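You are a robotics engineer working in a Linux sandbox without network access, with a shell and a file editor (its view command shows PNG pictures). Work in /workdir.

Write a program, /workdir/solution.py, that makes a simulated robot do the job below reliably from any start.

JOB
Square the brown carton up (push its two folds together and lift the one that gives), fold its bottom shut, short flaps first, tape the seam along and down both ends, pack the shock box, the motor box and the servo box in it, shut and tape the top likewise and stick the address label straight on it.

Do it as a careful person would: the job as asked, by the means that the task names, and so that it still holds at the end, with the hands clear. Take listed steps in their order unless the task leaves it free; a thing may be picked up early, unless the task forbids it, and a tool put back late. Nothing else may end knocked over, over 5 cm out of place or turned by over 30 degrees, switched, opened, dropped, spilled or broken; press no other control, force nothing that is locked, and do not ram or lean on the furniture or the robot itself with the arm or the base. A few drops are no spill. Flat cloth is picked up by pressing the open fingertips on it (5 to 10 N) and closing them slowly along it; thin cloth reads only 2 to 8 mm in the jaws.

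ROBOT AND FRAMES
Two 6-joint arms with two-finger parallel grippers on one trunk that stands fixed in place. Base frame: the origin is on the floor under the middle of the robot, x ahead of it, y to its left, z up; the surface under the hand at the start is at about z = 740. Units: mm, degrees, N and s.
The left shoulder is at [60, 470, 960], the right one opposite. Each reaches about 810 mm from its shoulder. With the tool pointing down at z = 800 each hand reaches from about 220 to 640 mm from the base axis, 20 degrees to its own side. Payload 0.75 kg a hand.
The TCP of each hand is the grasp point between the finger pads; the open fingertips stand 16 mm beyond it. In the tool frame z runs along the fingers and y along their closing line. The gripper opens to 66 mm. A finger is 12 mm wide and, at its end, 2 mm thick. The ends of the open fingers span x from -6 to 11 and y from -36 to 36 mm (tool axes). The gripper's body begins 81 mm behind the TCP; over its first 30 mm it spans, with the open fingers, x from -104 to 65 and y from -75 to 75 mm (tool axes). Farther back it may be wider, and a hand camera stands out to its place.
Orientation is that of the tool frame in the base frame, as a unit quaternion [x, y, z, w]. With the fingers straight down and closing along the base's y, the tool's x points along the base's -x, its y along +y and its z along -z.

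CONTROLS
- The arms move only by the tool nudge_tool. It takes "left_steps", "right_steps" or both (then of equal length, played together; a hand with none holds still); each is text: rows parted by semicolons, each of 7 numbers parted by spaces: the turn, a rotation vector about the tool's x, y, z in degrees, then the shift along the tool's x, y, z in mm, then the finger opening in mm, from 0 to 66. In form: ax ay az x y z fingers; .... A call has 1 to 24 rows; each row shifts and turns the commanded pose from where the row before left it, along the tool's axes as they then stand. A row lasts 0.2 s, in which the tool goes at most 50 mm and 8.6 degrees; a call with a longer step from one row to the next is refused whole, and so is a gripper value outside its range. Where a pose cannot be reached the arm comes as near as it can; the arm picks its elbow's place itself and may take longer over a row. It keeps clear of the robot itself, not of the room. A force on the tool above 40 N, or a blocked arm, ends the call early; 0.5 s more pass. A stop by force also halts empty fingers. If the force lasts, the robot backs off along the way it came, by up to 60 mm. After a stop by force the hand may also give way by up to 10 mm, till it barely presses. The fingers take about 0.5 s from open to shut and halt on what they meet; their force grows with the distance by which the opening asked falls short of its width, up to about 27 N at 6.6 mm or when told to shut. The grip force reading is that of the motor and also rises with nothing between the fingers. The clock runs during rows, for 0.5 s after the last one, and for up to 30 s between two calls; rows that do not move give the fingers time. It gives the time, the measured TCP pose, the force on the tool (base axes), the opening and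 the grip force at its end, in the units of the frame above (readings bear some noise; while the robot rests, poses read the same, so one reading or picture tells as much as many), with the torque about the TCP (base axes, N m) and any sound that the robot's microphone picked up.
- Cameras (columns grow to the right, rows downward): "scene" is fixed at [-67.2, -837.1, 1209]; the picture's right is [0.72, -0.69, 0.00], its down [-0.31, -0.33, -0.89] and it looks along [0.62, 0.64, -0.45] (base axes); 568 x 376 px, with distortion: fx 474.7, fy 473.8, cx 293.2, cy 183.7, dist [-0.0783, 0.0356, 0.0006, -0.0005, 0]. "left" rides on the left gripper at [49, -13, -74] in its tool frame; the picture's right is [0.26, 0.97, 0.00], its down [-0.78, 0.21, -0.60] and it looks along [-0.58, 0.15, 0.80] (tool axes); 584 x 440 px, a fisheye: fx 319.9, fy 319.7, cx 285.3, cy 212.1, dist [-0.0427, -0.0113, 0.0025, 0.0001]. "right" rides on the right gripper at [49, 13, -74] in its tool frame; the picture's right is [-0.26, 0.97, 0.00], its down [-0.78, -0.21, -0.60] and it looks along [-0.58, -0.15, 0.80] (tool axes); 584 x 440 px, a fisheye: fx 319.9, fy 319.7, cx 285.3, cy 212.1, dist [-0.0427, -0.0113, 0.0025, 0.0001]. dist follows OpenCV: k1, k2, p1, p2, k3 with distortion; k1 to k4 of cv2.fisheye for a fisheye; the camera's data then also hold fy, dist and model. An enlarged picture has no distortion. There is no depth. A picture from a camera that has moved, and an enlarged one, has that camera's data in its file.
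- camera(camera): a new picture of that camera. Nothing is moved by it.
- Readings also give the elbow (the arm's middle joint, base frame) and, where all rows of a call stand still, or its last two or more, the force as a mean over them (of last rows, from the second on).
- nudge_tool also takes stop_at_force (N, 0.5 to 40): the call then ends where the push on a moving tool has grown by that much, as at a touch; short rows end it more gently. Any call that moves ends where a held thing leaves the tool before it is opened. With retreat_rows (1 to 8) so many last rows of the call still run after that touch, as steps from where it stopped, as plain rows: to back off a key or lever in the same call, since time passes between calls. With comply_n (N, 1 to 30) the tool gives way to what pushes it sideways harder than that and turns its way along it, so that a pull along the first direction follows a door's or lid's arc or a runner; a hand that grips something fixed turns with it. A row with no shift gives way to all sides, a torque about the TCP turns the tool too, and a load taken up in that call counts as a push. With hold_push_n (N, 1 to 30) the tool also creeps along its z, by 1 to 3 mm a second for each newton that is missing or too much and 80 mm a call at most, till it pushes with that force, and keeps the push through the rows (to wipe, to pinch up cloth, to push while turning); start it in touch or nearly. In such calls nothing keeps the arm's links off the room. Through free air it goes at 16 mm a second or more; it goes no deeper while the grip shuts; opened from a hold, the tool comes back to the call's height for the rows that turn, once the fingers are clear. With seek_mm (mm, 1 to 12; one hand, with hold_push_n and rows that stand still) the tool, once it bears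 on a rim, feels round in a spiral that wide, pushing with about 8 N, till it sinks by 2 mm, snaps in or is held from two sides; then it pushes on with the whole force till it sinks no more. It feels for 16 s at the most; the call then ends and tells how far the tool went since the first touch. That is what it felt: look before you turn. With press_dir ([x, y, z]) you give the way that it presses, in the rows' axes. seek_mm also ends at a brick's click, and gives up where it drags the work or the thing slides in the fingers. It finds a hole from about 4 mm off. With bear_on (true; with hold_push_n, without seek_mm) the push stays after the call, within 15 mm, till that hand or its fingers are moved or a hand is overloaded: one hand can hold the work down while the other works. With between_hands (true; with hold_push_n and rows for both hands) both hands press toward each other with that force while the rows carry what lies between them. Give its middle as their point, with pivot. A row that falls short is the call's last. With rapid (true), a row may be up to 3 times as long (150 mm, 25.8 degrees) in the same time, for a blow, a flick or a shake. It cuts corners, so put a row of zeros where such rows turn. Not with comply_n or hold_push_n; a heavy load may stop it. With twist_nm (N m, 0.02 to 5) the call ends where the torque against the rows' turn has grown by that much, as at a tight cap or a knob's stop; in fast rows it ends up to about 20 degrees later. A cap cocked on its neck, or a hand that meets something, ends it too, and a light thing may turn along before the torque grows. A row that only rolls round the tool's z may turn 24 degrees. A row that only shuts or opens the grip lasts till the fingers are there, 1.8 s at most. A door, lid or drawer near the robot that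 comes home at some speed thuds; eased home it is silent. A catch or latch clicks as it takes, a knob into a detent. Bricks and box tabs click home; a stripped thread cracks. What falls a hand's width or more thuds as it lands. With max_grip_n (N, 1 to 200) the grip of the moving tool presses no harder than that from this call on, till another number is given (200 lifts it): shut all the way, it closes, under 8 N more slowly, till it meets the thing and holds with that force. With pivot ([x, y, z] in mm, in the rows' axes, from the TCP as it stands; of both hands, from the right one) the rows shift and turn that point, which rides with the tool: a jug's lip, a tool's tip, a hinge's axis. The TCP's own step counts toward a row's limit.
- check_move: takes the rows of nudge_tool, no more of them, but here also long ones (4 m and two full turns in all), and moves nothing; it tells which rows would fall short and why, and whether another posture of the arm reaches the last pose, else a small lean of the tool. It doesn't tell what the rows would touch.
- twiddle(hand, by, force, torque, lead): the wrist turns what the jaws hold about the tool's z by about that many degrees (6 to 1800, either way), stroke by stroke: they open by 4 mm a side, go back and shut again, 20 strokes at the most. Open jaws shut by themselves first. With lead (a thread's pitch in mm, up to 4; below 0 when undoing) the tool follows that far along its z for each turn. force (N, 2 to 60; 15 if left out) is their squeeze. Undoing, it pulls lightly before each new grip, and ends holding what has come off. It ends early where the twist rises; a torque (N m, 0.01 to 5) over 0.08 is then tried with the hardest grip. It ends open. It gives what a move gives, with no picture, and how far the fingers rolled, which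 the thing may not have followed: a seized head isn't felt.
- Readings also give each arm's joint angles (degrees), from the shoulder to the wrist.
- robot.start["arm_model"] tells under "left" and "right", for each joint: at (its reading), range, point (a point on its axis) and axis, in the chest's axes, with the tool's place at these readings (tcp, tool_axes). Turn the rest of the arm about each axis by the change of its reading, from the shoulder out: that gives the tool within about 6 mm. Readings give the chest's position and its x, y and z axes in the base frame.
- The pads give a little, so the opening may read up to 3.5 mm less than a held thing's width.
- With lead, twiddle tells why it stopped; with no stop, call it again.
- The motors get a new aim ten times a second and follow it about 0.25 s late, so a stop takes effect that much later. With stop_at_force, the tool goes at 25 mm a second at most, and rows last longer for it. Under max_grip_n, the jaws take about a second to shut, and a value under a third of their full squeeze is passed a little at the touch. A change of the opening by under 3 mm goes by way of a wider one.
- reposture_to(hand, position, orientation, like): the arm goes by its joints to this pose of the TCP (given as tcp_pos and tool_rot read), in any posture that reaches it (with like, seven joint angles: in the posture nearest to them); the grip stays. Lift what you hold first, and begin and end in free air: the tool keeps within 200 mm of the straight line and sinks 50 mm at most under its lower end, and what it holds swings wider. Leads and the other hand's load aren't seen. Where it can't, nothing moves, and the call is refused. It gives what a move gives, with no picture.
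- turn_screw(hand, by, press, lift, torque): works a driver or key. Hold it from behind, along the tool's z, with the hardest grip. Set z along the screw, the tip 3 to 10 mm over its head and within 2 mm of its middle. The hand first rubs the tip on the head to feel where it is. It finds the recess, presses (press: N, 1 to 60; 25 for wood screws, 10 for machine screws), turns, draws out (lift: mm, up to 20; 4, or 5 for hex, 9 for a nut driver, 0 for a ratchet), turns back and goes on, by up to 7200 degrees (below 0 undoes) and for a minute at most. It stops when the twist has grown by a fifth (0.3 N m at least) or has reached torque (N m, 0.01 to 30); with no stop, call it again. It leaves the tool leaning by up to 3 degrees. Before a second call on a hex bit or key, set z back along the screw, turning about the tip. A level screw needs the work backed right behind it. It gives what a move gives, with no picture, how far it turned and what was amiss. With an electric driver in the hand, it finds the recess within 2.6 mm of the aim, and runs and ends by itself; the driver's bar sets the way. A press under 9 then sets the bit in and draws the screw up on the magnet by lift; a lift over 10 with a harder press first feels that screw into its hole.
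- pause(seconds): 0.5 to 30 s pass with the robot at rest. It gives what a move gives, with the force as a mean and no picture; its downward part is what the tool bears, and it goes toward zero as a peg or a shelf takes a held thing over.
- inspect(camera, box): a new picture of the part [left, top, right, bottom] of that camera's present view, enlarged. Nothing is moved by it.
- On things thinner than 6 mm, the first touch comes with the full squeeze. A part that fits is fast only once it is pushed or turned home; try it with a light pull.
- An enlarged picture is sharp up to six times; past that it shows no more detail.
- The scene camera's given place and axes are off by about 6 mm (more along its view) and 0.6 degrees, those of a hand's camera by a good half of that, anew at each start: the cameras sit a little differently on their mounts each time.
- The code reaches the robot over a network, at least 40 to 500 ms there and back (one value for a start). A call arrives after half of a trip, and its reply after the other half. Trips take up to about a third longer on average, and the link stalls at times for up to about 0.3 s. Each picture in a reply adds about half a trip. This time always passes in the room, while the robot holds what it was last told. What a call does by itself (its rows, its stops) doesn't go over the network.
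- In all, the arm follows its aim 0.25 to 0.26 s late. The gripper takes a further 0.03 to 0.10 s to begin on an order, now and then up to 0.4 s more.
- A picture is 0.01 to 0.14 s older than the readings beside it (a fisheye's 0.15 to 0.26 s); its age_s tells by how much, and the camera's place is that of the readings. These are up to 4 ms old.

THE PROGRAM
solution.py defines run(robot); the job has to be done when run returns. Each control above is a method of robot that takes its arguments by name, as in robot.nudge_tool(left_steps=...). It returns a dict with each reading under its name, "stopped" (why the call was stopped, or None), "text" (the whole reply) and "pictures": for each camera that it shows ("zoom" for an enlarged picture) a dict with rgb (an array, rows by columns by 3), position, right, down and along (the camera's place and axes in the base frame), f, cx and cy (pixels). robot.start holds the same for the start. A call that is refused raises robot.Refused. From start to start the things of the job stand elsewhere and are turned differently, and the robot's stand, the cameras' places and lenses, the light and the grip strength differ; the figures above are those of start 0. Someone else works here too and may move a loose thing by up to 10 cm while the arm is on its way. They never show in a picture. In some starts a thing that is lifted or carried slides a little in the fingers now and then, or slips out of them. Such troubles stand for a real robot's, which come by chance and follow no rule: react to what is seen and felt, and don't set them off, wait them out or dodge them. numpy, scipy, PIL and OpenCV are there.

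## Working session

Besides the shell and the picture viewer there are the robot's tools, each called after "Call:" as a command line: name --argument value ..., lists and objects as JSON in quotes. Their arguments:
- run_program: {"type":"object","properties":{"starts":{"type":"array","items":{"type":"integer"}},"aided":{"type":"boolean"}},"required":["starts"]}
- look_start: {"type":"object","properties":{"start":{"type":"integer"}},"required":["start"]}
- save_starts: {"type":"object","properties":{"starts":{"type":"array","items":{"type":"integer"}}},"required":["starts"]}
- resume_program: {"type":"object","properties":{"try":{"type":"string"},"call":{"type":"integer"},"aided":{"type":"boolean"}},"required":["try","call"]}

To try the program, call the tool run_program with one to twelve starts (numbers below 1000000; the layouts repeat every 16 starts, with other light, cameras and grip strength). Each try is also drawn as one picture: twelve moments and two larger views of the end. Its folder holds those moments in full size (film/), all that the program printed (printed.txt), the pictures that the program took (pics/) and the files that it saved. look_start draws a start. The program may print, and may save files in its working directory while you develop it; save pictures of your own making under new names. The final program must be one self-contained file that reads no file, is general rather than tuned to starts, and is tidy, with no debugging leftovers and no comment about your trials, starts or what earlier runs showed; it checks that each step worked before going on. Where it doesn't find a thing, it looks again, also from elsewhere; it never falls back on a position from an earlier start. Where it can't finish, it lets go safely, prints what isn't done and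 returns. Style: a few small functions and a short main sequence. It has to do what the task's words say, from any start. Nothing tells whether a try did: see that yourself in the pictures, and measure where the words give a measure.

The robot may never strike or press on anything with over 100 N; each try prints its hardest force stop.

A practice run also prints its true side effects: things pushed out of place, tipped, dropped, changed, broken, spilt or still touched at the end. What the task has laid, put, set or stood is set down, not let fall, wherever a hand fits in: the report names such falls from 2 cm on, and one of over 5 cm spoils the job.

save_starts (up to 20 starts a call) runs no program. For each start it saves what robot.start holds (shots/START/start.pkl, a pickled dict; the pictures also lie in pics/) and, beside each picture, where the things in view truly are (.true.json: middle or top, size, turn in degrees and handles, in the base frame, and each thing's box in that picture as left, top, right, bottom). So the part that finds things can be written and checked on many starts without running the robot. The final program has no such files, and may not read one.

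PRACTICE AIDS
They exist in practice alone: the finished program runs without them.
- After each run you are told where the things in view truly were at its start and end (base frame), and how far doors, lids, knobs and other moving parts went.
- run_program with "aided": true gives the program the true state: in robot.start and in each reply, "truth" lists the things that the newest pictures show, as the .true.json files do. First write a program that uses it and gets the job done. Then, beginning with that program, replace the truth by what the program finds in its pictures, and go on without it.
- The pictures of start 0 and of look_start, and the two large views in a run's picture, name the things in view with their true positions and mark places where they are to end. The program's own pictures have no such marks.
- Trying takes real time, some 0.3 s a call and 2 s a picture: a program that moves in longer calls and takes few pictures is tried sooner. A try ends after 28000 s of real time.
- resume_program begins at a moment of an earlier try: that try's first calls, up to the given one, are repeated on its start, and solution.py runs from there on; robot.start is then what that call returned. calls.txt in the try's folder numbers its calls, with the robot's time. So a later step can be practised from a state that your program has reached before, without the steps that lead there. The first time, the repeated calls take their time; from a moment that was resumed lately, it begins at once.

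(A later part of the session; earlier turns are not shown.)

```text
truly, at the start (base frame, mm): brown carton middle [383.0, -174.0, 742.0], turned -86.0 degrees; shock box middle [338.0, 175.0, 758.0], turned 76.0 degrees; brown carton inside top [338.0, -178.0, 818.0], turned -86.0 degrees; motor box middle [430.0, 214.0, 767.0], turned 76.0 degrees; servo box middle [402.0, 101.0, 762.0], turned 76.0 degrees; address label middle [575.0, 6.0, 815.0], turned -103.0 degrees; brown carton left wall middle [380.0, -144.0, 748.0], turned to 2.0 degrees (shut 90.0, open 0.0); brown carton left bottom flap middle [296.0, -151.0, 748.0], turned to 0.0 degrees (shut 90.0, open 0.0); brown carton front bottom flap middle [294.0, -181.0, 742.0], turned to 0.0 degrees (shut 90.0, open 0.0); brown carton left top flap middle [465.0, -138.0, 748.0], turned to 0.0 degrees (shut 90.0, open 0.0); brown carton front top flap middle [471.0, -168.0, 742.0], turned to 0.0 degrees (shut 90.0, open 0.0); brown carton back wall middle [394.0, -324.0, 751.0], turned to 178.0 degrees (shut 90.0, open 0.0); brown carton back bottom flap middle [306.0, -331.0, 751.0], turned to 0.0 degrees (shut 90.0, open 0.0); brown carton back top flap middle [483.0, -317.0, 751.0], turned to 0.0 degrees (shut 90.0, open 0.0); spares board middle [381.0, 174.0, 743.0], turned 76.0 degrees; label feeder middle [600.0, 0.0, 777.0], turned -103.0 degrees
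truly, at the end (base frame, mm): brown carton middle [433.0, -198.0, 792.0], turned -63.0 degrees; address label middle [377.0, -224.0, 847.0], turned -154.0 degrees; brown carton left top flap middle [335.0, -173.0, 838.0], turned to 91.0 degrees (shut 90.0, open 0.0); brown carton right top flap middle [397.0, -295.0, 838.0], turned to 91.8 degrees (shut 90.0, open 0.0); brown carton left wall middle [317.0, -139.0, 792.0], turned to 88.7 degrees (shut 90.0, open 0.0); brown carton right wall middle [415.0, -329.0, 792.0], turned to 88.7 degrees (shut 90.0, open 0.0); red tape gun middle [453.0, -554.0, 769.0], turned 9.0 degrees; brown carton back top flap middle [332.0, -253.0, 843.0], turned to 89.8 degrees (shut 90.0, open 0.0); brown carton front top flap middle [400.0, -215.0, 843.0], turned to 90.4 degrees (shut 90.0, open 0.0); brown carton back wall middle [298.0, -271.0, 792.0], turned to 91.3 degrees (shut 90.0, open 0.0); spares board middle [381.0, 174.0, 743.0], turned 76.0 degrees; label feeder middle [600.0, 0.0, 777.0], turned -103.0 degrees
truly, parts that move: brown carton left wall turns from 90 (shut) to 0 (open) degrees: 2 at the start, 2 to 135 on the way, 88.7 at the end; brown carton left bottom flap turns from 90 (shut) to 0 (open) degrees: 0 at the start, 0 to 155.5 on the way, 89.7 at the end; brown carton front bottom flap turns from 90 (shut) to 0 (open) degrees: 0 at the start, -2.3 to 90.4 on the way, 90 at the end; brown carton left top flap turns from 90 (shut) to 0 (open) degrees: 0 at the start, -73.1 to 141.3 on the way, 91 at the end; brown carton front top flap turns from 90 (shut) to 0 (open) degrees: 0 at the start, -110.1 to 90.4 on the way, 90.4 at the end; brown carton back wall turns from 90 (shut) to 0 (open) degrees: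 178 at the start, 45 to 178 on the way, 91.3 at the end; brown carton back bottom flap turns from 90 (shut) to 0 (open) degrees: 0 at the start, -55.3 to 90.4 on the way, 90 at the end; brown carton back top flap turns from 90 (shut) to 0 (open) degrees: 0 at the start, -19.5 to 90.4 on the way, 89.8 at the end
The carton is packed, taped and labelled.

start 8006: the program ran to its end; ended at 1470 s after 541 calls; force stops 0; side effects: none; picture: runs/075_start8006/film.png
truly, at the start (base frame, mm): brown carton middle [503.0, -113.0, 742.0], turned -97.0 degrees; shock box middle [409.0, 196.0, 758.0], turned -77.0 degrees; brown carton inside top [459.0, -108.0, 818.0], turned -97.0 degrees; motor box middle [344.0, 120.0, 767.0], turned -77.0 degrees; servo box middle [319.0, 233.0, 762.0], turned -77.0 degrees; address label middle [585.0, 154.0, 815.0], turned -96.0 degrees; spares board middle [370.0, 177.0, 743.0], turned -77.0 degrees; label feeder middle [611.0, 151.0, 777.0], turned -96.0 degrees; brown carton left bottom flap middle [423.0, -73.0, 748.0], turned to 0.0 degrees (shut 90.0, open 0.0); brown carton front bottom flap middle [415.0, -103.0, 742.0], turned to 0.0 degrees (shut 90.0, open 0.0); brown carton back bottom flap middle [398.0, -252.0, 751.0], turned to 0.0 degrees (shut 90.0, open 0.0); brown carton left wall middle [507.0, -83.0, 748.0], turned to 2.0 degrees (shut 90.0, open 0.0); orange t-shirt middle [670.0, 334.0, 775.0], its own corners (two of the hem, then the upper outer ends) [[675.0, 415.0, 742.0], [693.0, 339.0, 741.0], [572.0, 318.0, 741.0], [743.0, 395.0, 743.0]], the middle of its top edge [618.0, 242.0, 742.0], 17% lying open; brown carton back wall middle [486.0, -262.0, 751.0], turned to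 178.0 degrees (shut 90.0, open 0.0); brown carton left top flap middle [591.0, -93.0, 748.0], turned to 0.0 degrees (shut 90.0, open 0.0); brown carton front top flap middle [592.0, -124.0, 742.0], turned to 0.0 degrees (shut 90.0, open 0.0)
truly, at the end (base frame, mm): brown carton middle [437.0, -172.0, 792.0], turned -60.0 degrees; address label middle [380.0, -197.0, 847.0], turned -153.0 degrees; brown carton right top flap middle [406.0, -272.0, 838.0], turned to 91.8 degrees (shut 90.0, open 0.0); brown carton left top flap middle [338.0, -152.0, 839.0], turned to 90.1 degrees (shut 90.0, open 0.0); red tape gun middle [442.0, -479.0, 769.0], turned -13.0 degrees; brown carton right wall middle [426.0, -304.0, 792.0], turned to 88.6 degrees (shut 90.0, open 0.0); brown carton left wall middle [318.0, -120.0, 792.0], turned to 88.6 degrees (shut 90.0, open 0.0); brown carton back top flap middle [339.0, -233.0, 843.0], turned to 89.9 degrees (shut 90.0, open 0.0); brown carton front top flap middle [404.0, -191.0, 843.0], turned to 90.4 degrees (shut 90.0, open 0.0); brown carton back wall middle [306.0, -252.0, 792.0], turned to 91.4 degrees (shut 90.0, open 0.0); spares board middle [371.0, 177.0, 743.0], turned -77.0 degrees; brown carton front bottom flap middle [404.0, -191.0, 742.0], turned to 90.0 degrees (shut 90.0, open 0.0); label feeder middle [611.0, 151.0, 777.0], turned -96.0 degrees
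truly, parts that move: brown carton left bottom flap turns from 90 (shut) to 0 (open) degrees: 0 at the start, 0 to 157.9 on the way, 89.7 at the end; brown carton front bottom flap turns from 90 (shut) to 0 (open) degrees: 0 at the start, -2.9 to 90.4 on the way, 90 at the end; brown carton back bottom flap turns from 90 (shut) to 0 (open) degrees: 0 at the start, -55.7 to 90.4 on the way, 90 at the end; brown carton left wall turns from 90 (shut) to 0 (open) degrees: 2 at the start, 2 to 135 on the way, 88.6 at the end; brown carton back wall turns from 90 (shut) to 0 (open) degrees: 178 at the start, 45 to 178 on the way, 91.4 at the end; brown carton left top flap turns from 90 (shut) to 0 (open) degrees: 0 at the start, -94.2 to 141.3 on the way, 90.1 at the end; brown carton front top flap turns from 90 (shut) to 0 (open) degrees: 0 at the start, -115.8 to 90.4 on the way, 90.4 at the end; brown carton back top flap turns from 90 (shut) to 0 (open) degrees: 0 at the start, -20.6 to 90.4 on the way, 89.9 at the end
Could not tape the bottom at attempt 1: the tape does not take on the right end
Could not pack the servo box at attempt 1: the right hand does not hold the servo box
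The carton is packed, taped and labelled.

start 8007: the program ran to its end; ended at 1260 s after 485 calls; force stops 0; side effects: none; picture: runs/075_start8007/film.png
truly, at the start (base frame, mm): brown carton middle [464.0, -270.0, 742.0], turned -45.0 degrees; shock box middle [330.0, 169.0, 758.0], turned 78.0 degrees; brown carton inside top [432.0, -301.0, 818.0], turned -45.0 degrees; motor box middle [421.0, 211.0, 767.0], turned 78.0 degrees; servo box middle [397.0, 97.0, 762.0], turned 78.0 degrees; address label middle [592.0, -30.0, 815.0], turned -87.0 degrees; spares board middle [374.0, 170.0, 743.0], turned 78.0 degrees; brown carton left bottom flap middle [383.0, -308.0, 748.0], turned to 0.0 degrees (shut 90.0, open 0.0); brown carton left wall middle [443.0, -249.0, 748.0], turned to 2.0 degrees (shut 90.0, open 0.0); brown carton front bottom flap middle [401.0, -332.0, 742.0], turned to 0.0 degrees (shut 90.0, open 0.0); brown carton left top flap middle [504.0, -189.0, 748.0], turned to 0.0 degrees (shut 90.0, open 0.0); label feeder middle [618.0, -29.0, 777.0], turned -87.0 degrees; brown carton front top flap middle [527.0, -208.0, 742.0], turned to 0.0 degrees (shut 90.0, open 0.0); brown carton back bottom flap middle [506.0, -439.0, 751.0], turned to 0.0 degrees (shut 90.0, open 0.0); brown carton back wall middle [569.0, -377.0, 751.0], turned to 178.0 degrees (shut 90.0, open 0.0); brown carton back top flap middle [633.0, -315.0, 751.0], turned to 0.0 degrees (shut 90.0, open 0.0)
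truly, at the end (base frame, mm): brown carton middle [446.0, -199.0, 792.0], turned -61.0 degrees; address label middle [388.0, -226.0, 849.0], turned -154.0 degrees; brown carton left top flap middle [347.0, -177.0, 839.0], turned to 90.0 degrees (shut 90.0, open 0.0); brown carton right top flap middle [412.0, -298.0, 839.0], turned to 90.1 degrees (shut 90.0, open 0.0); brown carton left wall middle [328.0, -144.0, 792.0], turned to 88.7 degrees (shut 90.0, open 0.0); brown carton right wall middle [431.0, -331.0, 792.0], turned to 88.7 degrees (shut 90.0, open 0.0); red tape gun middle [451.0, -558.0, 769.0], turned 4.0 degrees; brown carton front top flap middle [413.0, -217.0, 843.0], turned to 90.3 degrees (shut 90.0, open 0.0); brown carton back top flap middle [347.0, -257.0, 843.0], turned to 89.8 degrees (shut 90.0, open 0.0); brown carton back wall middle [313.0, -276.0, 792.0], turned to 91.3 degrees (shut 90.0, open 0.0); spares board middle [374.0, 170.0, 743.0], turned 78.0 degrees; label feeder middle [618.0, -29.0, 777.0], turned -87.0 degrees; brown carton front bottom flap middle [413.0, -217.0, 742.0], turned to 90.0 degrees (shut 90.0, open 0.0)
truly, parts that move: brown carton left bottom flap turns from 90 (shut) to 0 (open) degrees: 0 at the start, 0 to 156.3 on the way, 89.7 at the end; brown carton left wall turns from 90 (shut) to 0 (open) degrees: 2 at the start, 2 to 135 on the way, 88.7 at the end; brown carton front bottom flap turns from 90 (shut) to 0 (open) degrees: 0 at the start, -2.1 to 90.4 on the way, 90 at the end; brown carton left top flap turns from 90 (shut) to 0 (open) degrees: 0 at the start, -73.2 to 141.2 on the way, 90 at the end; brown carton front top flap turns from 90 (shut) to 0 (open) degrees: 0 at the start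, -112 to 90.3 on the way, 90.3 at the end; brown carton back bottom flap turns from 90 (shut) to 0 (open) degrees: 0 at the start, -55.8 to 90.4 on the way, 90 at the end; brown carton back wall turns from 90 (shut) to 0 (open) degrees: 178 at the start, 45 to 178 on the way, 91.3 at the end; brown carton back top flap turns from 90 (shut) to 0 (open) degrees: 0 at the start, -20.4 to 90.3 on the way, 89.8 at the end
The carton is packed, taped and labelled.

start 8008: the program ran to its end; ended at 1165 s after 467 calls; force stops 0; side effects: none; picture: runs/075_start8008/film.png
truly, at the start (base frame, mm): brown carton middle [513.0, -172.0, 742.0], turned -85.0 degrees; shock box middle [344.0, 198.0, 758.0], turned 66.0 degrees; brown carton inside top [468.0, -175.0, 818.0], turned -85.0 degrees; motor box middle [441.0, 221.0, 767.0], turned 66.0 degrees; servo box middle [394.0, 115.0, 762.0], turned 66.0 degrees; address label middle [569.0, 78.0, 815.0], turned -99.0 degrees; brown carton left bottom flap middle [426.0, -149.0, 748.0], turned to 0.0 degrees (shut 90.0, open 0.0); spares board middle [386.0, 190.0, 743.0], turned 66.0 degrees; brown carton front bottom flap middle [424.0, -179.0, 742.0], turned to 0.0 degrees (shut 90.0, open 0.0); brown carton left wall middle [510.0, -142.0, 748.0], turned to 2.0 degrees (shut 90.0, open 0.0); brown carton back bottom flap middle [437.0, -329.0, 751.0], turned to 0.0 degrees (shut 90.0, open 0.0); label feeder middle [595.0, 74.0, 777.0], turned -99.0 degrees; brown carton left top flap middle [595.0, -135.0, 748.0], turned to 0.0 degrees (shut 90.0, open 0.0); brown carton back wall middle [525.0, -321.0, 751.0], turned to 178.0 degrees (shut 90.0, open 0.0); brown carton front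 top flap middle [601.0, -164.0, 742.0], turned to 0.0 degrees (shut 90.0, open 0.0); orange t-shirt middle [670.0, 284.0, 775.0], its own corners (two of the hem, then the upper outer ends) [[675.0, 365.0, 742.0], [693.0, 289.0, 741.0], [572.0, 268.0, 741.0], [743.0, 345.0, 743.0]], the middle of its top edge [618.0, 192.0, 742.0], 17% lying open
truly, at the end (base frame, mm): brown carton middle [444.0, -186.0, 792.0], turned -61.0 degrees; address label middle [390.0, -210.0, 847.0], turned -152.0 degrees; brown carton right top flap middle [411.0, -285.0, 839.0], turned to 90.8 degrees (shut 90.0, open 0.0); brown carton left top flap middle [344.0, -165.0, 839.0], turned to 90.3 degrees (shut 90.0, open 0.0); red tape gun middle [448.0, -521.0, 769.0], turned 5.0 degrees; brown carton right wall middle [430.0, -318.0, 792.0], turned to 89.1 degrees (shut 90.0, open 0.0); brown carton left wall middle [324.0, -132.0, 792.0], turned to 89.1 degrees (shut 90.0, open 0.0); brown carton back top flap middle [344.0, -245.0, 843.0], turned to 89.8 degrees (shut 90.0, open 0.0); brown carton front top flap middle [410.0, -205.0, 843.0], turned to 90.4 degrees (shut 90.0, open 0.0); brown carton back wall middle [311.0, -263.0, 792.0], turned to 90.9 degrees (shut 90.0, open 0.0); spares board middle [386.0, 190.0, 743.0], turned 66.0 degrees; label feeder middle [595.0, 74.0, 777.0], turned -99.0 degrees
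truly, parts that move: brown carton left bottom flap turns from 90 (shut) to 0 (open) degrees: 0 at the start, 0 to 160.9 on the way, 89.7 at the end; brown carton front bottom flap turns from 90 (shut) to 0 (open) degrees: 0 at the start, -2.3 to 90.6 on the way, 90 at the end; brown carton left wall turns from 90 (shut) to 0 (open) degrees: 2 at the start, 2 to 135 on the way, 89.1 at the end; brown carton back bottom flap turns from 90 (shut) to 0 (open) degrees: 0 at the start, -54.8 to 90.6 on the way, 90 at the end; brown carton left top flap turns from 90 (shut) to 0 (open) degrees: 0 at the start, -71.1 to 141.3 on the way, 90.3 at the end; brown carton back wall turns from 90 (shut) to 0 (open) degrees: 178 at the start, 45 to 178 on the way, 90.9 at the end; brown carton front top flap turns from 90 (shut) to 0 (open) degrees: 0 at the start, -110.8 to 90.4 on the way, 90.4 at the end; brown carton back top flap turns from 90 (shut) to 0 (open) degrees: 0 at the start, -20.7 to 90.4 on the way, 89.8 at the end
The carton is packed, taped and labelled.

start 8012: the program ran to its end; ended at 1167 s after 453 calls; force stops 0; side effects: none; picture: runs/075_start8012/film.png
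truly, at the start (base frame, mm): brown carton middle [410.0, -236.0, 742.0], turned -73.0 degrees; shock box middle [421.0, 56.0, 758.0], turned -105.0 degrees; brown carton inside top [367.0, -249.0, 818.0], turned -73.0 degrees; motor box middle [328.0, 19.0, 767.0], turned -105.0 degrees; servo box middle [359.0, 131.0, 762.0], turned -105.0 degrees; address label middle [559.0, -17.0, 815.0], turned -75.0 degrees; spares board middle [378.0, 57.0, 743.0], turned -105.0 degrees; brown carton back wall middle [454.0, -379.0, 751.0], turned to 178.0 degrees (shut 90.0, open 0.0); brown carton back bottom flap middle [370.0, -406.0, 751.0], turned to 0.0 degrees (shut 90.0, open 0.0); label feeder middle [585.0, -11.0, 777.0], turned -75.0 degrees; brown carton back top flap middle [539.0, -353.0, 751.0], turned to 0.0 degrees (shut 90.0, open 0.0); brown carton front bottom flap middle [325.0, -263.0, 742.0], turned to 0.0 degrees (shut 90.0, open 0.0); brown carton left wall middle [401.0, -208.0, 748.0], turned to 2.0 degrees (shut 90.0, open 0.0); brown carton left bottom flap middle [320.0, -233.0, 748.0], turned to 0.0 degrees (shut 90.0, open 0.0); brown carton left top flap middle [482.0, -182.0, 748.0], turned to 0.0 degrees (shut 90.0, open 0.0); brown carton front top flap middle [495.0, -210.0, 742.0], turned to 0.0 degrees (shut 90.0, open 0.0)
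truly, at the end (base frame, mm): brown carton middle [441.0, -236.0, 792.0], turned -65.0 degrees; address label middle [381.0, -249.0, 847.0], turned -157.0 degrees; brown carton right top flap middle [400.0, -330.0, 838.0], turned to 91.7 degrees (shut 90.0, open 0.0); brown carton left top flap middle [341.0, -206.0, 838.0], turned to 91.0 degrees (shut 90.0, open 0.0); brown carton right wall middle [415.0, -365.0, 792.0], turned to 90.4 degrees (shut 90.0, open 0.0); brown carton left wall middle [326.0, -171.0, 792.0], turned to 90.4 degrees (shut 90.0, open 0.0); brown carton back top flap middle [335.0, -284.0, 843.0], turned to 89.7 degrees (shut 90.0, open 0.0); brown carton front top flap middle [406.0, -252.0, 843.0], turned to 90.4 degrees (shut 90.0, open 0.0); red tape gun middle [452.0, -609.0, 769.0], turned 0.0 degrees; spares board middle [378.0, 57.0, 743.0], turned -105.0 degrees; brown carton back wall middle [301.0, -300.0, 792.0], turned to 89.6 degrees (shut 90.0, open 0.0); label feeder middle [585.0, -11.0, 777.0], turned -75.0 degrees
truly, parts that move: brown carton back wall turns from 90 (shut) to 0 (open) degrees: 178 at the start, 45 to 178 on the way, 89.6 at the end; brown carton back bottom flap turns from 90 (shut) to 0 (open) degrees: 0 at the start, -55 to 90.5 on the way, 90 at the end; brown carton back top flap turns from 90 (shut) to 0 (open) degrees: 0 at the start, -20.5 to 90.4 on the way, 89.7 at the end; brown carton front bottom flap turns from 90 (shut) to 0 (open) degrees: 0 at the start, -3 to 90.5 on the way, 90 at the end; brown carton left wall turns from 90 (shut) to 0 (open) degrees: 2 at the start, 2 to 135 on the way, 90.4 at the end; brown carton left bottom flap turns from 90 (shut) to 0 (open) degrees: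 0 at the start, 0 to 153.6 on the way, 89.7 at the end; brown carton left top flap turns from 90 (shut) to 0 (open) degrees: 0 at the start, -74.4 to 141.1 on the way, 91 at the end; brown carton front top flap turns from 90 (shut) to 0 (open) degrees: 0 at the start, -109.7 to 90.4 on the way, 90.4 at the end
The carton is packed, taped and labelled.

start 8005: the program ran to its end; ended at 1167 s after 459 calls; force stops 0; side effects: none; picture: runs/075_start8005/film.png
truly, at the start (base frame, mm): brown carton middle [436.0, -188.0, 742.0], turned -95.0 degrees; shock box middle [460.0, 75.0, 758.0], turned -92.0 degrees; brown carton inside top [391.0, -184.0, 818.0], turned -95.0 degrees; motor box middle [378.0, 18.0, 767.0], turned -92.0 degrees; servo box middle [382.0, 134.0, 762.0], turned -92.0 degrees; address label middle [569.0, 11.0, 815.0], turned -101.0 degrees; spares board middle [418.0, 66.0, 743.0], turned -92.0 degrees; brown carton left bottom flap middle [354.0, -151.0, 748.0], turned to 0.0 degrees (shut 90.0, open 0.0); label feeder middle [595.0, 6.0, 777.0], turned -101.0 degrees; brown carton front bottom flap middle [347.0, -180.0, 742.0], turned to 0.0 degrees (shut 90.0, open 0.0); brown carton left wall middle [438.0, -158.0, 748.0], turned to 2.0 degrees (shut 90.0, open 0.0); brown carton back bottom flap middle [333.0, -330.0, 751.0], turned to 0.0 degrees (shut 90.0, open 0.0); brown carton left top flap middle [523.0, -166.0, 748.0], turned to 0.0 degrees (shut 90.0, open 0.0); brown carton back wall middle [422.0, -338.0, 751.0], turned to 178.0 degrees (shut 90.0, open 0.0); brown carton front top flap middle [524.0, -196.0, 742.0], turned to 0.0 degrees (shut 90.0, open 0.0); brown carton back top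 flap middle [510.0, -346.0, 751.0], turned to 0.0 degrees (shut 90.0, open 0.0)
truly, at the end (base frame, mm): brown carton middle [436.0, -234.0, 792.0], turned -64.0 degrees; address label middle [381.0, -259.0, 847.0], turned -155.0 degrees; brown carton left top flap middle [338.0, -207.0, 839.0], turned to 90.0 degrees (shut 90.0, open 0.0); brown carton right top flap middle [397.0, -331.0, 838.0], turned to 91.5 degrees (shut 90.0, open 0.0); brown carton left wall middle [320.0, -173.0, 792.0], turned to 88.8 degrees (shut 90.0, open 0.0); brown carton front top flap middle [401.0, -251.0, 843.0], turned to 90.3 degrees (shut 90.0, open 0.0); brown carton right wall middle [415.0, -365.0, 792.0], turned to 88.8 degrees (shut 90.0, open 0.0); brown carton back top flap middle [333.0, -288.0, 843.0], turned to 89.8 degrees (shut 90.0, open 0.0); red tape gun middle [485.0, -565.0, 769.0], turned 6.0 degrees; spares board middle [418.0, 67.0, 743.0], turned -92.0 degrees; brown carton back wall middle [299.0, -305.0, 792.0], turned to 91.2 degrees (shut 90.0, open 0.0); label feeder middle [595.0, 6.0, 777.0], turned -101.0 degrees
truly, parts that move: brown carton left bottom flap turns from 90 (shut) to 0 (open) degrees: 0 at the start, 0 to 153.3 on the way, 89.7 at the end; brown carton front bottom flap turns from 90 (shut) to 0 (open) degrees: 0 at the start, -3.5 to 90.4 on the way, 90 at the end; brown carton left wall turns from 90 (shut) to 0 (open) degrees: 2 at the start, 2 to 135 on the way, 88.8 at the end; brown carton back bottom flap turns from 90 (shut) to 0 (open) degrees: 0 at the start, -56 to 90.4 on the way, 90 at the end; brown carton left top flap turns from 90 (shut) to 0 (open) degrees: 0 at the start, -71.9 to 141.1 on the way, 90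 at the end; brown carton back wall turns from 90 (shut) to 0 (open) degrees: 178 at the start, 45 to 178 on the way, 91.2 at the end; brown carton front top flap turns from 90 (shut) to 0 (open) degrees: 0 at the start, -110.9 to 90.4 on the way, 90.3 at the end; brown carton back top flap turns from 90 (shut) to 0 (open) degrees: 0 at the start, -21 to 90.4 on the way, 89.8 at the end
The carton is packed, taped and labelled.
```

```bash
cd /workdir && wc -l solution.py && md5sum solution.py && cat src/core.py src/vision.py src/job.py | md5sum && ls -d runs/075_* && ls runs/075_start8003 runs/075_start8003/film && ls runs/075_start8003/pics | wc -l && cat runs/075_start8003/printed.txt | tail -20
```

```text
1463 solution.py
5dca12c0a605b36f662184361afa321e  solution.py
5dca12c0a605b36f662184361afa321e  -
runs/075_start8001
runs/075_start8002
runs/075_start8003
runs/075_start8005
runs/075_start8006
runs/075_start8007
runs/075_start8008
runs/075_start8010
runs/075_start8012
runs/075_start8013
runs/075_start8014
runs/075_start8015
runs/075_start8003:
calls.txt
film
film.png
pics
printed.txt
solution.py

runs/075_start8003/film:
00_0s.png
01_38s.png
02_83s.png
03_120s.png
04_184s.png
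05_268s.png
06_379s.png
07_529s.png
08_736s.png
09_862s.png
10_1019s.png
11_1174s.png
146
The carton is packed, taped and labelled.
```

View /workdir/runs/075_start8003/film.png

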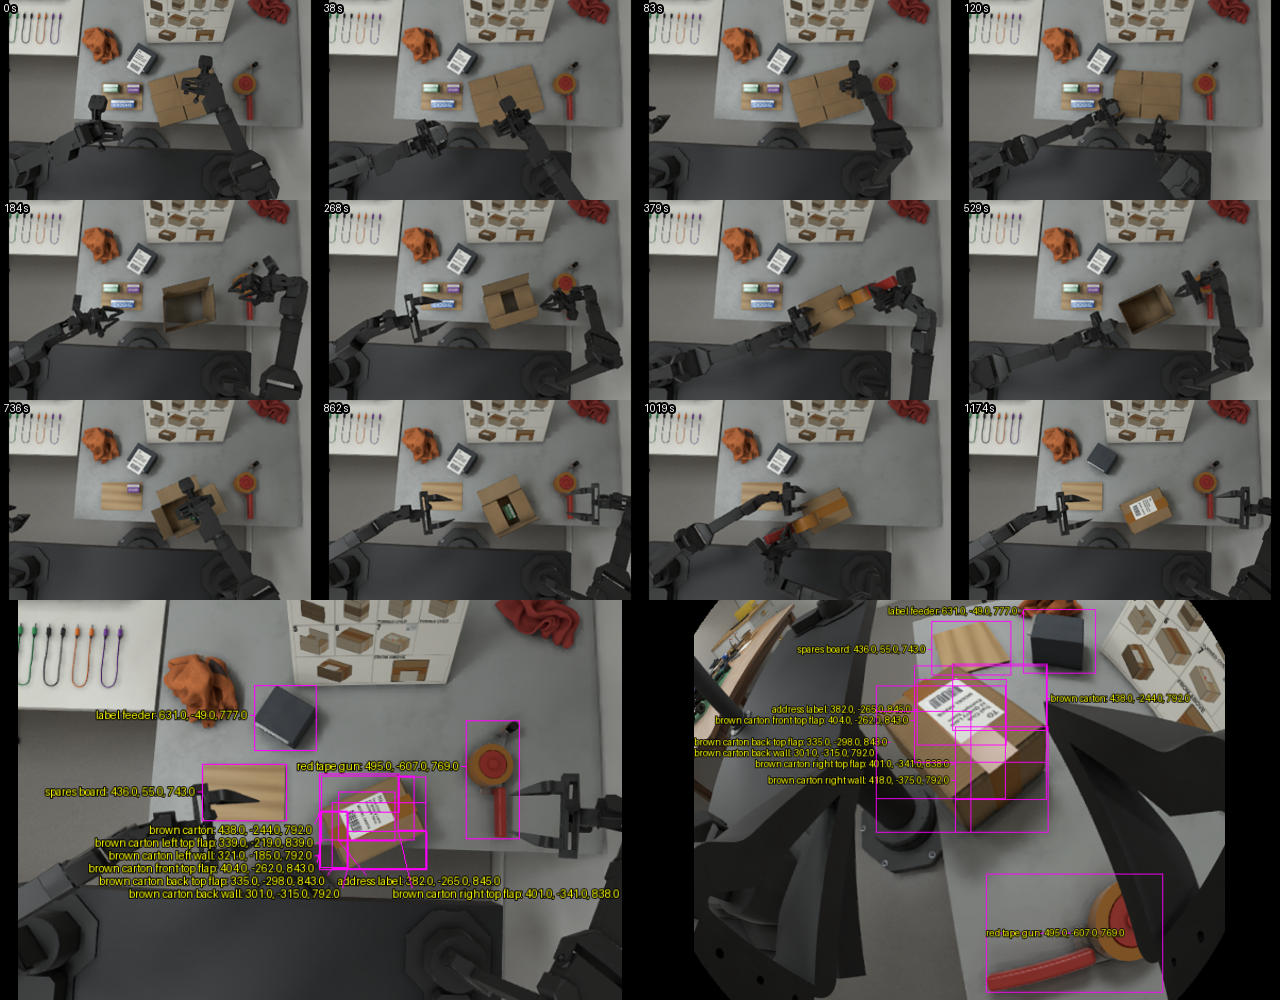

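```bash
cd /workdir && sed -n 1,520p solution.py
```

```text
"""Erect a carton, tape its bottom, pack three boxes in it, tape its top and label it."""
import contextlib
import functools

import cv2
import numpy as np
from scipy.optimize import least_squares
from scipy.spatial.transform import Rotation

X, Y, Z = np.eye(3)
TABLE = 740.0


class Failed(Exception):
    """A step of the job could not be done."""


class OutOfReach(Failed):
    """A hand has fallen short of a pose."""


def require(condition, complaint):
    if not condition:
        raise Failed(complaint)


# ---------------------------------------------------------------- geometry

def sin(deg):
    return np.sin(np.radians(deg))


def cos(deg):
    return np.cos(np.radians(deg))


def unit(v):
    return np.asarray(v, float) / np.linalg.norm(v)


def heading(v):
    return np.degrees(np.arctan2(v[1], v[0]))


def wrap(deg, period=360):
    return (deg + period / 2) % period - period / 2


def turn(axis, deg=1.0):
    return Rotation.from_rotvec(np.asarray(axis, float) * deg, degrees=True).as_matrix()


def rotvec(R):
    return Rotation.from_matrix(R).as_rotvec(degrees=True)


def axes(z, x):
    """The orientation with its z along z and its x as near to x as can be."""
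    z = unit(z)
    y = unit(np.cross(z, x))
    return np.column_stack([np.cross(y, z), y, z])


def pointing(azimuth, tilt=0.0, roll=0.0):
    """Fingers raised by tilt from straight down toward azimuth; without roll the camera is below."""
    return turn(Z, azimuth) @ turn(Y, 180 - tilt) @ turn(Z, roll)


class Pose:
    """A place p with axes R. For a hand, p lies between the fingertips and gap is their opening."""

    def __init__(self, p=(0, 0, 0), R=np.eye(3), gap=None):
        self.p, self.R, self.gap = np.array(p, float), R, gap

    def __matmul__(self, other):
        return Pose(self.at(other.p), self.R @ other.R, other.gap)

    def __add__(self, shift):
        return Pose(self.p + shift, self.R, self.gap)

    def at(self, points):
        return np.asarray(points, float) @ self.R.T + self.p

    def inverse(self):
        return Pose(-self.p @ self.R, self.R.T)

    def opened(self, gap):
        return Pose(self.p, self.R, gap)

    def toward(self, other, part):
        R = self.R @ turn(rotvec(self.R.T @ other.R), part)
        return Pose(self.p + (other.p - self.p) * part, R, other.gap)

    def rows_to(self, other, speed, spin):
        return max(np.linalg.norm(other.p - self.p) / speed, np.linalg.norm(rotvec(self.R.T @ other.R)) / spin)

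    @property
    def yaw(self):
        return heading(self.R[:, 0])


def placed(x, y, yaw, z=TABLE):
    return Pose((x, y, z), turn(Z, yaw))


# ---------------------------------------------------------------- arms

class Arm:
    """One arm's kinematics, and the commands that make up for its soft joints."""

    UPPER, FORE, HAND = np.array([59.55, 0, 300]), 300.0, np.array([3, 0, 216.0])
    TIP = np.array([3, 0, 16.0])
    FLANGE = np.column_stack([-Z, Y, X])
    LIMITS = np.array([[-175, -104, 30, -165, -105, -175], [175, 70, 178, 165, 126, 175]])
    STIFFNESS = np.array([1.1, 6.0, 4.0, 1.2, 1.1, 0.2])    # N m per degree

    def __init__(self, name, side):
        self.name = name
        self.shoulder = np.array([60, -470 * side, 960.0])
        self.signs = np.array([side, 1, 1, side, 1, side])
        self.drag = np.zeros(6)
        self.push = np.zeros(3)
        self.point = np.zeros(3)    # where the push acts, in the hand's axes
        self.offsets = np.zeros(6)    # true joint angles less their readings
        self.mount = Pose()    # where the camera truly sits, seen from where it is said to
        self.goal = self.sent = self.tcp = self.pose = self.joints = self.angles = self.force = None

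    def forward(self, joints):
        q = joints * self.signs
        upper = turn(Z, q[0]) @ turn(Y, q[1])
        fore = upper @ turn(Y, q[2] - 90)
        R = fore @ Rotation.from_euler("XYX", q[3:], degrees=True).as_matrix() @ self.FLANGE
        return Pose(self.shoulder + upper @ self.UPPER + fore[:, 0] * self.FORE + R @ self.HAND, R)

    def correction(self, angles):
        """Takes a pose on the hand from where it is read, at these joint readings, to where it is."""
        return self.forward(angles + self.offsets) @ self.forward(angles).inverse()

    def wrist(self, pose):
        return pose.at(-self.HAND) - self.shoulder

    def stretch(self, pose):
        return np.linalg.norm(self.wrist(pose))

    def postures(self, pose):
        """The two sets of joint angles that reach pose."""
        w, upper = self.wrist(pose), np.linalg.norm(self.UPPER)
        d = min(np.linalg.norm(w), upper + self.FORE - 0.01)
        bend = np.degrees(np.arccos((d * d - upper ** 2 - self.FORE ** 2) / (2 * upper * self.FORE)))
        rise = np.degrees(np.arcsin(unit(w)[2]) + np.arcsin(self.FORE * sin(bend) / d))
        crook = np.degrees(np.arcsin(self.UPPER[0] / upper))
        arm = [heading(w), 90 - rise - crook, bend + crook]
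        fore = turn(Z, arm[0]) @ turn(Y, bend - rise)
        a, b, c = Rotation.from_matrix(fore.T @ pose.R @ self.FLANGE.T).as_euler("XYX", degrees=True)
        return [np.r_[arm, a, b, c] * self.signs, np.r_[arm, wrap(a + 180), -b, wrap(c + 180)] * self.signs]

    def follow(self, pose, joints):
        """The joint angles for pose that continue from joints."""
        return min((joints + wrap(q - joints) for q in self.postures(pose)), key=lambda q: abs(q - joints).max())

    def margin(self, joints):
        low, high = self.LIMITS + self.offsets
        return min((joints - low).min(), (high - joints).min())

    def room(self, path, joints):
        """How far the joints stay from their ends along path, starting from joints."""
        least = self.margin(joints)
        for a, b in zip(path, path[1:]):
            for part in (0.25, 0.5, 0.75, 1):
                joints = self.follow(a.toward(b, part), joints)
                least = min(least, self.margin(joints))
        return least

    def ease(self, path):
        """How many degrees path stays from the joints' ends and from a straight wrist."""
        bent = min(self.postures(pose)[0][4] for pose in path)
        folded = min(map(self.stretch, path)) / 5 - 27
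        return min(bent / 2 + 4, folded, max(self.room(path, q) for q in self.postures(path[0])))

    def way_to(self, path):
        """Poses that lead to path[0] by turning the joints evenly, without the hand dipping on the way."""
        start = self.joints
        end = max(self.postures(path[0]), key=lambda q: min(self.room(path, q), 4))
        count = 1 + int(max(abs(end - start).max() / 7, np.linalg.norm(path[0].p - self.goal.p) / 33))
        way = []
        for part in np.arange(1, count) / count:
            q = start + (end - start) * part
            for _ in range(3):
                pose = self.forward(q)
                dip = self.goal.toward(path[0], part).p[2] - pose.p[2]
                q[:3] = self.postures(pose + Z * max(dip, 0) * 0.7)[0][:3]
            way.append(self.forward(q).opened(path[0].gap))
        return way + [path[0]]

    def command(self, pose, push):
        """What to send so that the hand comes to pose against sag and friction, pushing with push."""
        q = self.follow(pose, self.joints)
        self.drag = np.clip(self.drag + (q - self.joints) / 0.2, -1, 1)
        self.joints, self.goal, self.push = q, pose, push
        out = np.hypot(*self.wrist(pose)[:2]) / 400
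        friction = np.array([0.15, 0.2 + 0.42 * out, 0.3, 0.18, 0.22, 0.05])
        sag = np.array([0, 0.25 + 0.67 * out, 0.35, 0, 0, 0])
        if push.any():
            here = self.forward(q).at(self.point)
            levers = np.array([self.forward(q + d).at(self.point) - here for d in np.eye(6) * np.degrees(0.001)])
            q = q + levers @ push / self.STIFFNESS
        q = q + friction * self.drag - sag - self.offsets
        beyond = max(q[1] + 0.5 - self.LIMITS[1, 1], 0)    # the elbow does what the shoulder cannot
        return self.forward(q + beyond * np.array([0, -1, 1.7, 0, 0, 0])).opened(pose.gap)

    def row(self, pose, push):
        """One row of nudge_tool."""
        to = self.command(pose, push) @ Pose(-self.TIP)
        to = self.sent.toward(to, 1 / max(1, self.sent.rows_to(to, 49.5, 8.5)))
        step, self.sent = self.sent.inverse() @ to, to
        return " ".join(f"{v:.4f}" for v in (*rotvec(step.R), *step.p, pose.gap))

    def read(self, reply):
        self.tcp = Pose(reply[self.name + "_tcp_pos"], Rotation.from_quat(reply[self.name + "_tool_rot"]).as_matrix())
        self.angles = np.delete(reply[self.name + "_joint angles"], 2)
        self.pose = self.correction(self.angles) @ self.tcp @ Pose(self.TIP, gap=reply[self.name + "_grip_width"])
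        self.force = np.array(reply[self.name + "_force"])
        self.joints = self.follow(self.goal or self.pose, self.angles + self.offsets)

    def rest(self, gap):
        """Take the measured pose as the commanded one, as the robot does after a stop."""
        self.goal, self.sent = self.pose.opened(gap), self.tcp
        self.joints, self.push = self.follow(self.pose, self.angles + self.offsets), np.zeros(3)


class Rig:
    """Moves the two arms along paths of fingertip poses."""

    def __init__(self, robot):
        self.robot, self.sounds = robot, ""
        self.arms = self.left, self.right = Arm("left", -1), Arm("right", 1)
        self.wait(0.5)
        for arm in self.arms:
            arm.rest(min(arm.pose.gap, 66))
            self.agree(arm)

    def read(self, reply):
        self.reply = reply
        self.sounds += "".join(line.partition("heard:")[2] for line in reply["text"].splitlines())
        for arm in self.arms:
            arm.read(reply)

    def wait(self, seconds):
        self.read(self.robot.pause(seconds=seconds))

    def agree(self, arm):
        """Make the robot's commanded pose the one that further rows are reckoned from."""
        with contextlib.suppress(self.robot.Refused):
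            self.robot.reposture_to(hand=arm.name, position=arm.sent.p.tolist(),
                                    orientation=Rotation.from_matrix(arm.sent.R).as_quat().tolist(),
                                    like=np.insert(arm.angles, 2, 0).tolist())

    def move(self, paths, speed=30, spin=7, push=None, build=3, **options):
        """Play the arms' paths together and build up each arm's push, at so many mm, degrees and newtons a row."""
        paths = {arm: path if isinstance(path, list) else [path] for arm, path in paths.items()}
        steps = [{arm: arm.goal for arm in paths}]
        for k in range(max(map(len, paths.values()))):
            here = steps[-1]
            there = {arm: path[min(k, len(path) - 1)] for arm, path in paths.items()}
            there = {arm: to.opened(here[arm].gap) if to.gap is None else to for arm, to in there.items()}
            count = 1 + int(max(here[arm].rows_to(there[arm], speed, spin) for arm in paths))
            steps += [{arm: here[arm].toward(there[arm], (i + 1) / count) for arm in paths} for i in range(count)]
        for first in range(1, len(steps), 24):
            rows = {arm: [] for arm in paths}
            for k, step in enumerate(steps[first:first + 24], first):
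                for arm in paths:
                    change = (push or {}).get(arm, 0) - arm.push
                    change *= min(1, max(build / (np.linalg.norm(change) + 1e-9), 1 / (len(steps) - k)))
                    rows[arm].append(arm.row(step[arm], arm.push + change))
            self.read(self.robot.nudge_tool(**{arm.name + "_steps": ";".join(rows[arm]) for arm in paths}, **options))
            self.check_reply(paths)

    def check_reply(self, moved):
        """After a stop both arms go slack: an arm that was only holding something down takes its push up again."""
        why = self.reply["stopped"]
        if why:
            holding = [(arm, arm.goal, arm.push) for arm in self.arms if arm not in moved and arm.push.any()]
            for arm in self.arms:
                arm.rest(arm.goal.gap)
            for arm, goal, push in holding:
                self.move({arm: [goal] * 3}, push={arm: push})
            raise Failed(why)
        if "out of reach" in self.reply["text"]:
            for arm in moved:
                arm.rest(arm.goal.gap)
                arm.row(arm.goal, arm.push)
                self.agree(arm)
            raise OutOfReach("a hand cannot reach its place")

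    def travel(self, paths, speed=38, spin=7.5, push=None):
        """Bring each arm to the first pose of its path, in the posture from which the rest is easiest."""
        def go():
            self.move({arm: arm.way_to(path) for arm, path in paths.items()}, speed, spin, push)

        for _ in range(2):    # a wrist may stall where it passes through straight, and go on from there
            with contextlib.suppress(OutOfReach):
                return go()
        go()

    def grip(self, arm, gap, **options):
        self.move({arm: [arm.goal.opened(gap)] * 2}, push={arm: arm.push}, **options)

    def set_down(self, arm, lowest, step=6):
        """Lower the hand till it lags behind or bears on something."""
        def lag():
            return arm.pose.p[2] - arm.goal.p[2] + arm.force[2] / 4

        lags = [lag() + 3]
        while lags[-1] < min(lags) + 4.5 and arm.goal.p[2] > lowest:
            self.move({arm: [arm.goal + Z * -step] * 3}, push={arm: arm.push})
            lags.append(lag())

    def check_hold(self, arm, least, most, thing):
        require(least < arm.pose.gap < most, f"the {arm.name} hand does not hold the {thing}")


# ---------------------------------------------------------------- seeing

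# Ranges of hue (degrees) and strength in the plane of log(red / green) and log(blue / green).
COLOURS = {"card": (-70, -42, 0.19, 0.68), "amber": (-72, -49, 0.6, 1.6), "taped card": (-72, -42, 0.19, 1.6),
           "red": (-22, 10, 0.55, 3), "purple": (35, 85, 0.25, 3), "blue": (110, 165, 0.3, 3),
           "green": (-175, -115, 0.27, 3)}
BOXES = {"shock box": ("blue", 120, 42, 24), "motor box": ("green", 76, 42, 42), "servo box": ("purple", 62, 46, 32)}


def morph(mask, operation, size):
    return cv2.morphologyEx(np.uint8(mask), operation, cv2.getStructuringElement(cv2.MORPH_ELLIPSE, (size, size)))


class View:
    """A hand camera's picture, white-balanced on its greys."""

    def __init__(self, picture, arm):
        self.arm, self.angles = arm, arm.angles
        self.given = Pose(picture["position"], axes(picture["along"], picture["right"]))
        self.focus, self.middle = np.array([picture["f"], picture["fy"]]), np.array([picture["cx"], picture["cy"]])
        self.slants = np.linspace(0, 1.5, 300)
        self.radii = self.slants * np.polyval([*picture["dist"][::-1], 1], self.slants ** 2)
        self.rgb = np.ascontiguousarray(picture["rgb"], np.uint8)
        smooth = cv2.GaussianBlur(np.float32(self.rgb), (0, 0), 0.8)
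        tint = np.log((smooth[..., ::2] + 4) / (smooth[..., 1:2] + 4))
        grey = (abs(tint).max(2) < 0.2) & (smooth[..., 1] > 70)
        grey[0, 0] = True
        tint -= np.median(tint[grey], 0)
        self.light = smooth.max(2) / max(np.median(smooth.max(2)[grey]), 70)
        self.hue, self.strength = heading(tint.T).T, np.linalg.norm(tint, axis=2)
        dark = morph((self.light < 0.5) & (self.strength < 0.22), cv2.MORPH_OPEN, 7)
        self.rim = np.pad(np.zeros_like(dark[4:-4, 4:-4]), 4, constant_values=1) > 0
        self.hands = (morph(dark, cv2.MORPH_DILATE, 9) > 0) | self.rim
        self.masks = {}
        self.place()

    def place(self):
        self.pose = self.arm.correction(self.angles) @ self.given @ self.arm.mount

    def mask(self, colour):
        if colour not in self.masks:
            self.masks[colour] = self.pick(colour)
        return self.masks[colour]

    def pick(self, colour):
        white = (self.light > 1.22) & (self.strength < 0.3)
        if colour == "white":
            return morph(morph(white & (self.strength < 0.15), cv2.MORPH_CLOSE, 15), cv2.MORPH_OPEN, 9)
        low, high, weak, strong = COLOURS[colour]
        mask = (low < self.hue) & (self.hue < high) & (weak < self.strength) & (self.strength < strong)
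        mask = morph(mask & (self.light > 0.12), cv2.MORPH_OPEN, 5 if "card" in colour else 3)
        if colour in ("blue", "green", "purple"):
            mask |= morph(mask, cv2.MORPH_DILATE, 41) & white & ((self.strength < 0.12) | (abs(self.hue + 55) > 40))
        return morph(mask, cv2.MORPH_CLOSE, 9 if "card" in colour else 5)

    def hidden(self, colour):
        """Where an outline may be cut off. The label lies on something as dark as the hands."""
        return self.rim if colour == "white" else self.hands

    def rays(self, pixels):
        """The directions, in the camera's axes, in which pixels look."""
        off = (np.reshape(pixels, (-1, 2)) - self.middle) / self.focus
        radius = np.linalg.norm(off, axis=1, keepdims=True) + 1e-9
        slant = np.interp(radius, self.radii, self.slants)
        return np.column_stack([off / radius * np.sin(slant), np.cos(slant)])

    def pixels(self, points):
        ahead = self.pose.inverse().at(points)
        aside = np.linalg.norm(ahead[..., :2], axis=-1, keepdims=True) + 1e-9
        radius = np.interp(np.arctan2(aside, ahead[..., 2:]), self.slants, self.radii)
        return ahead[..., :2] / aside * radius * self.focus + self.middle

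    def sample(self, image, points):
        """The values of image where it shows a grid of points."""
        return cv2.remap(np.float32(image), np.float32(self.pixels(points)), None, cv2.INTER_LINEAR)

    def misses(self, rays, solids):
        """By how many pixels each ray passes outside the convex solids."""
        least = np.ones(len(rays))
        for solid in solids:
            corners = (solid - self.pose.p) @ self.pose.R
            sides = np.cross(corners[:, None], corners).reshape(-1, 3)
            sides = sides[((sides @ corners.T).max(1) < 1e-3) & sides.any(1)]
            if len(sides):
                least = np.minimum(least, (rays @ sides.T / np.linalg.norm(sides, axis=1)).max(1))
        return self.focus[0] * least + 0.5

    def outline(self, colour, solids, slack, most=250):
        """Rays along the uncovered edges of the patches of that colour which lie about the solids."""
        found = [np.zeros((0, 3))]
        for patch in cv2.findContours(self.mask(colour), cv2.RETR_EXTERNAL, cv2.CHAIN_APPROX_NONE)[0]:
            rays = self.rays(patch)
            off = self.misses(rays, solids)
            if cv2.contourArea(patch) > 80 and off.min() < 1:
                found.append(rays[(off < slack) & ~self.hidden(colour)[patch[:, 0, 1], patch[:, 0, 0]]])
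        rays = np.vstack(found)
        return rays[::1 + len(rays) // most]

    def filled(self, colour, solids):
        """For points within the solids that are in plain view, whether they show that colour."""
        points = np.vstack([0.85 * solid + 0.15 * solid.mean(0) for solid in solids])[None]
        shown = self.sample(morph(self.mask(colour), cv2.MORPH_DILATE, 7), points)[0] > 0.5
        return shown[shown | (self.sample(~self.hidden(colour), points)[0] > 0.5)]


def soften(errors, scale):
    """Makes least squares care ever less for errors beyond scale."""
    return np.sign(errors) * np.sqrt(np.log1p((errors / scale) ** 2))


def search(views, colour, z, length, width, near=None):
    """The x, y and yaw at which a rectangle of that colour shows best at height z."""
    grid = np.stack(np.meshgrid(np.arange(120, 780, 4.0), np.arange(-850, 520, 4.0), [z]), -1)[:, :, 0]
    shown = sum(view.sample(view.mask(colour), grid) for view in views)
    seen = sum(view.sample(view.mask(colour) | ~view.hidden(colour), grid) for view in views)
    votes = (2 * shown - seen) / (seen + 0.5)
    half = int(np.hypot(length, width) / 8) + 5
    dy, dx = 4 * np.mgrid[-half:half + 1, -half:half + 1]
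    found = []
    for yaw in range(-90, 90, 6):
        along, across = dx * cos(yaw) + dy * sin(yaw), dy * cos(yaw) - dx * sin(yaw)
        out = np.maximum(abs(along) - length / 2, abs(across) - width / 2)
        score = cv2.filter2D(votes, -1, np.float32(1.6 * (out < 0) - 0.6 * (out < 16)), borderType=cv2.BORDER_CONSTANT)
        if near is not None:
            score *= np.linalg.norm(grid[..., :2] - near[:2], axis=2) < 150
        found.append((score.max(), *grid.reshape(-1, 3)[score.argmax(), :2], yaw))
    return np.array(max(found)[1:])


def fit(views, model, guess, spread, slack=30):
    """Fits the numbers of model, which gives solids by colour, to the outlines in views.

    Returns the numbers and, from 0 to 1, how well the model then agrees with the views."""
    guess, spread = np.array(guess, float), np.array(spread, float)

    def errors(steps):
        solids = model(guess + steps * spread)
        return np.concatenate([view.misses(rays, solids[colour]) for view, colour, rays in sights])

    steps = np.zeros(len(guess))
    for scale in (slack * 0.4, 4, 1.5):
        shown = model(guess + steps * spread).items()
        sights = [(view, colour, view.outline(colour, solids, slack)) for view in views for colour, solids in shown]
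        steps = least_squares(lambda s: np.r_[soften(errors(s), scale), s], steps, max_nfev=12).x
        slack = min(slack, 30)
    numbers, left = guess + steps * spread, abs(errors(steps))
    filled = np.concatenate([view.filled(*shape) for view in views for shape in model(numbers).items()])
    return numbers, (left < 3).sum() / (len(left) + 20) * filled.sum() / (len(filled) + 0.1)


def best(fits):
    return max(fits, key=lambda found: found[1])


def matches(views):
    """For each spot that shows in two views: their numbers and the two rays."""
    finder, spots, pairs = cv2.SIFT_create(1500, contrastThreshold=0.03), [], []
    for i, view in enumerate(views):
        grey = cv2.resize(cv2.cvtColor(view.rgb, cv2.COLOR_RGB2GRAY), None, fx=2, fy=2, interpolation=cv2.INTER_CUBIC)
        points, marks = finder.detectAndCompute(grey, cv2.resize(np.uint8(~view.hands), None, fx=2, fy=2))
        if len(points) < 20:
            continue
        rays = view.rays((cv2.KeyPoint_convert(points) - 0.75) / 2)
        for j, other_rays, other_marks in spots:
            same = [a for a, b in cv2.BFMatcher().knnMatch(marks, other_marks, k=2) if a.distance < 0.7 * b.distance]
            if len(same) >= 15:
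                pairs += [(i, j, rays[m.queryIdx], other_rays[m.trainIdx]) for m in same[::1 + len(same) // 60]]
        spots.append((i, rays, marks))
    if len(pairs) < 100:
        raise Failed("too little shows to calibrate the arms")
    return map(np.array, zip(*pairs))


def calibrate(arms, views, flat):
    """Finds the joint offsets and camera mounts with which the views agree and the flat carton lies on the table."""
    first, second, first_rays, second_rays = matches(views)
    edges = [view.outline("card", flat_carton(flat)["card"], 30, 120) for view in views]
    spread = np.array([1, 0.6, 0.6, 2, 2, 3] + [0.35] * 3 + [3.5] * 3)

    def errors(steps):
        for arm, numbers in zip(arms, steps[3:].reshape(2, -1) * spread):
            arm.offsets, arm.mount = numbers[:6], Pose(numbers[9:], turn(numbers[6:9]))
        for view in views:
            view.place()
        R, p = np.array([view.pose.R for view in views]), np.array([view.pose.p for view in views])
        a, b = np.einsum("nij,nj->ni", R[first], first_rays), np.einsum("nij,nj->ni", R[second], second_rays)
        across = np.cross(p[second] - p[first], [a, b])
        apart = views[0].focus[0] * (across[0] * b).sum(1) / np.sqrt((across ** 2).sum((0, 2)) + 1)
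        solids = flat_carton(flat + steps[:3] * 30)["card"]
        return np.concatenate([apart] + [view.misses(rays, solids) / 2 for view, rays in zip(views, edges)])

    steps = np.zeros(27)
    for scale in (15, 4, 1):
        steps = least_squares(lambda s: np.r_[soften(errors(s), scale), s], steps, max_nfev=10).x
    return np.median(abs(errors(steps)))


# ---------------------------------------------------------------- the shapes of the things
```

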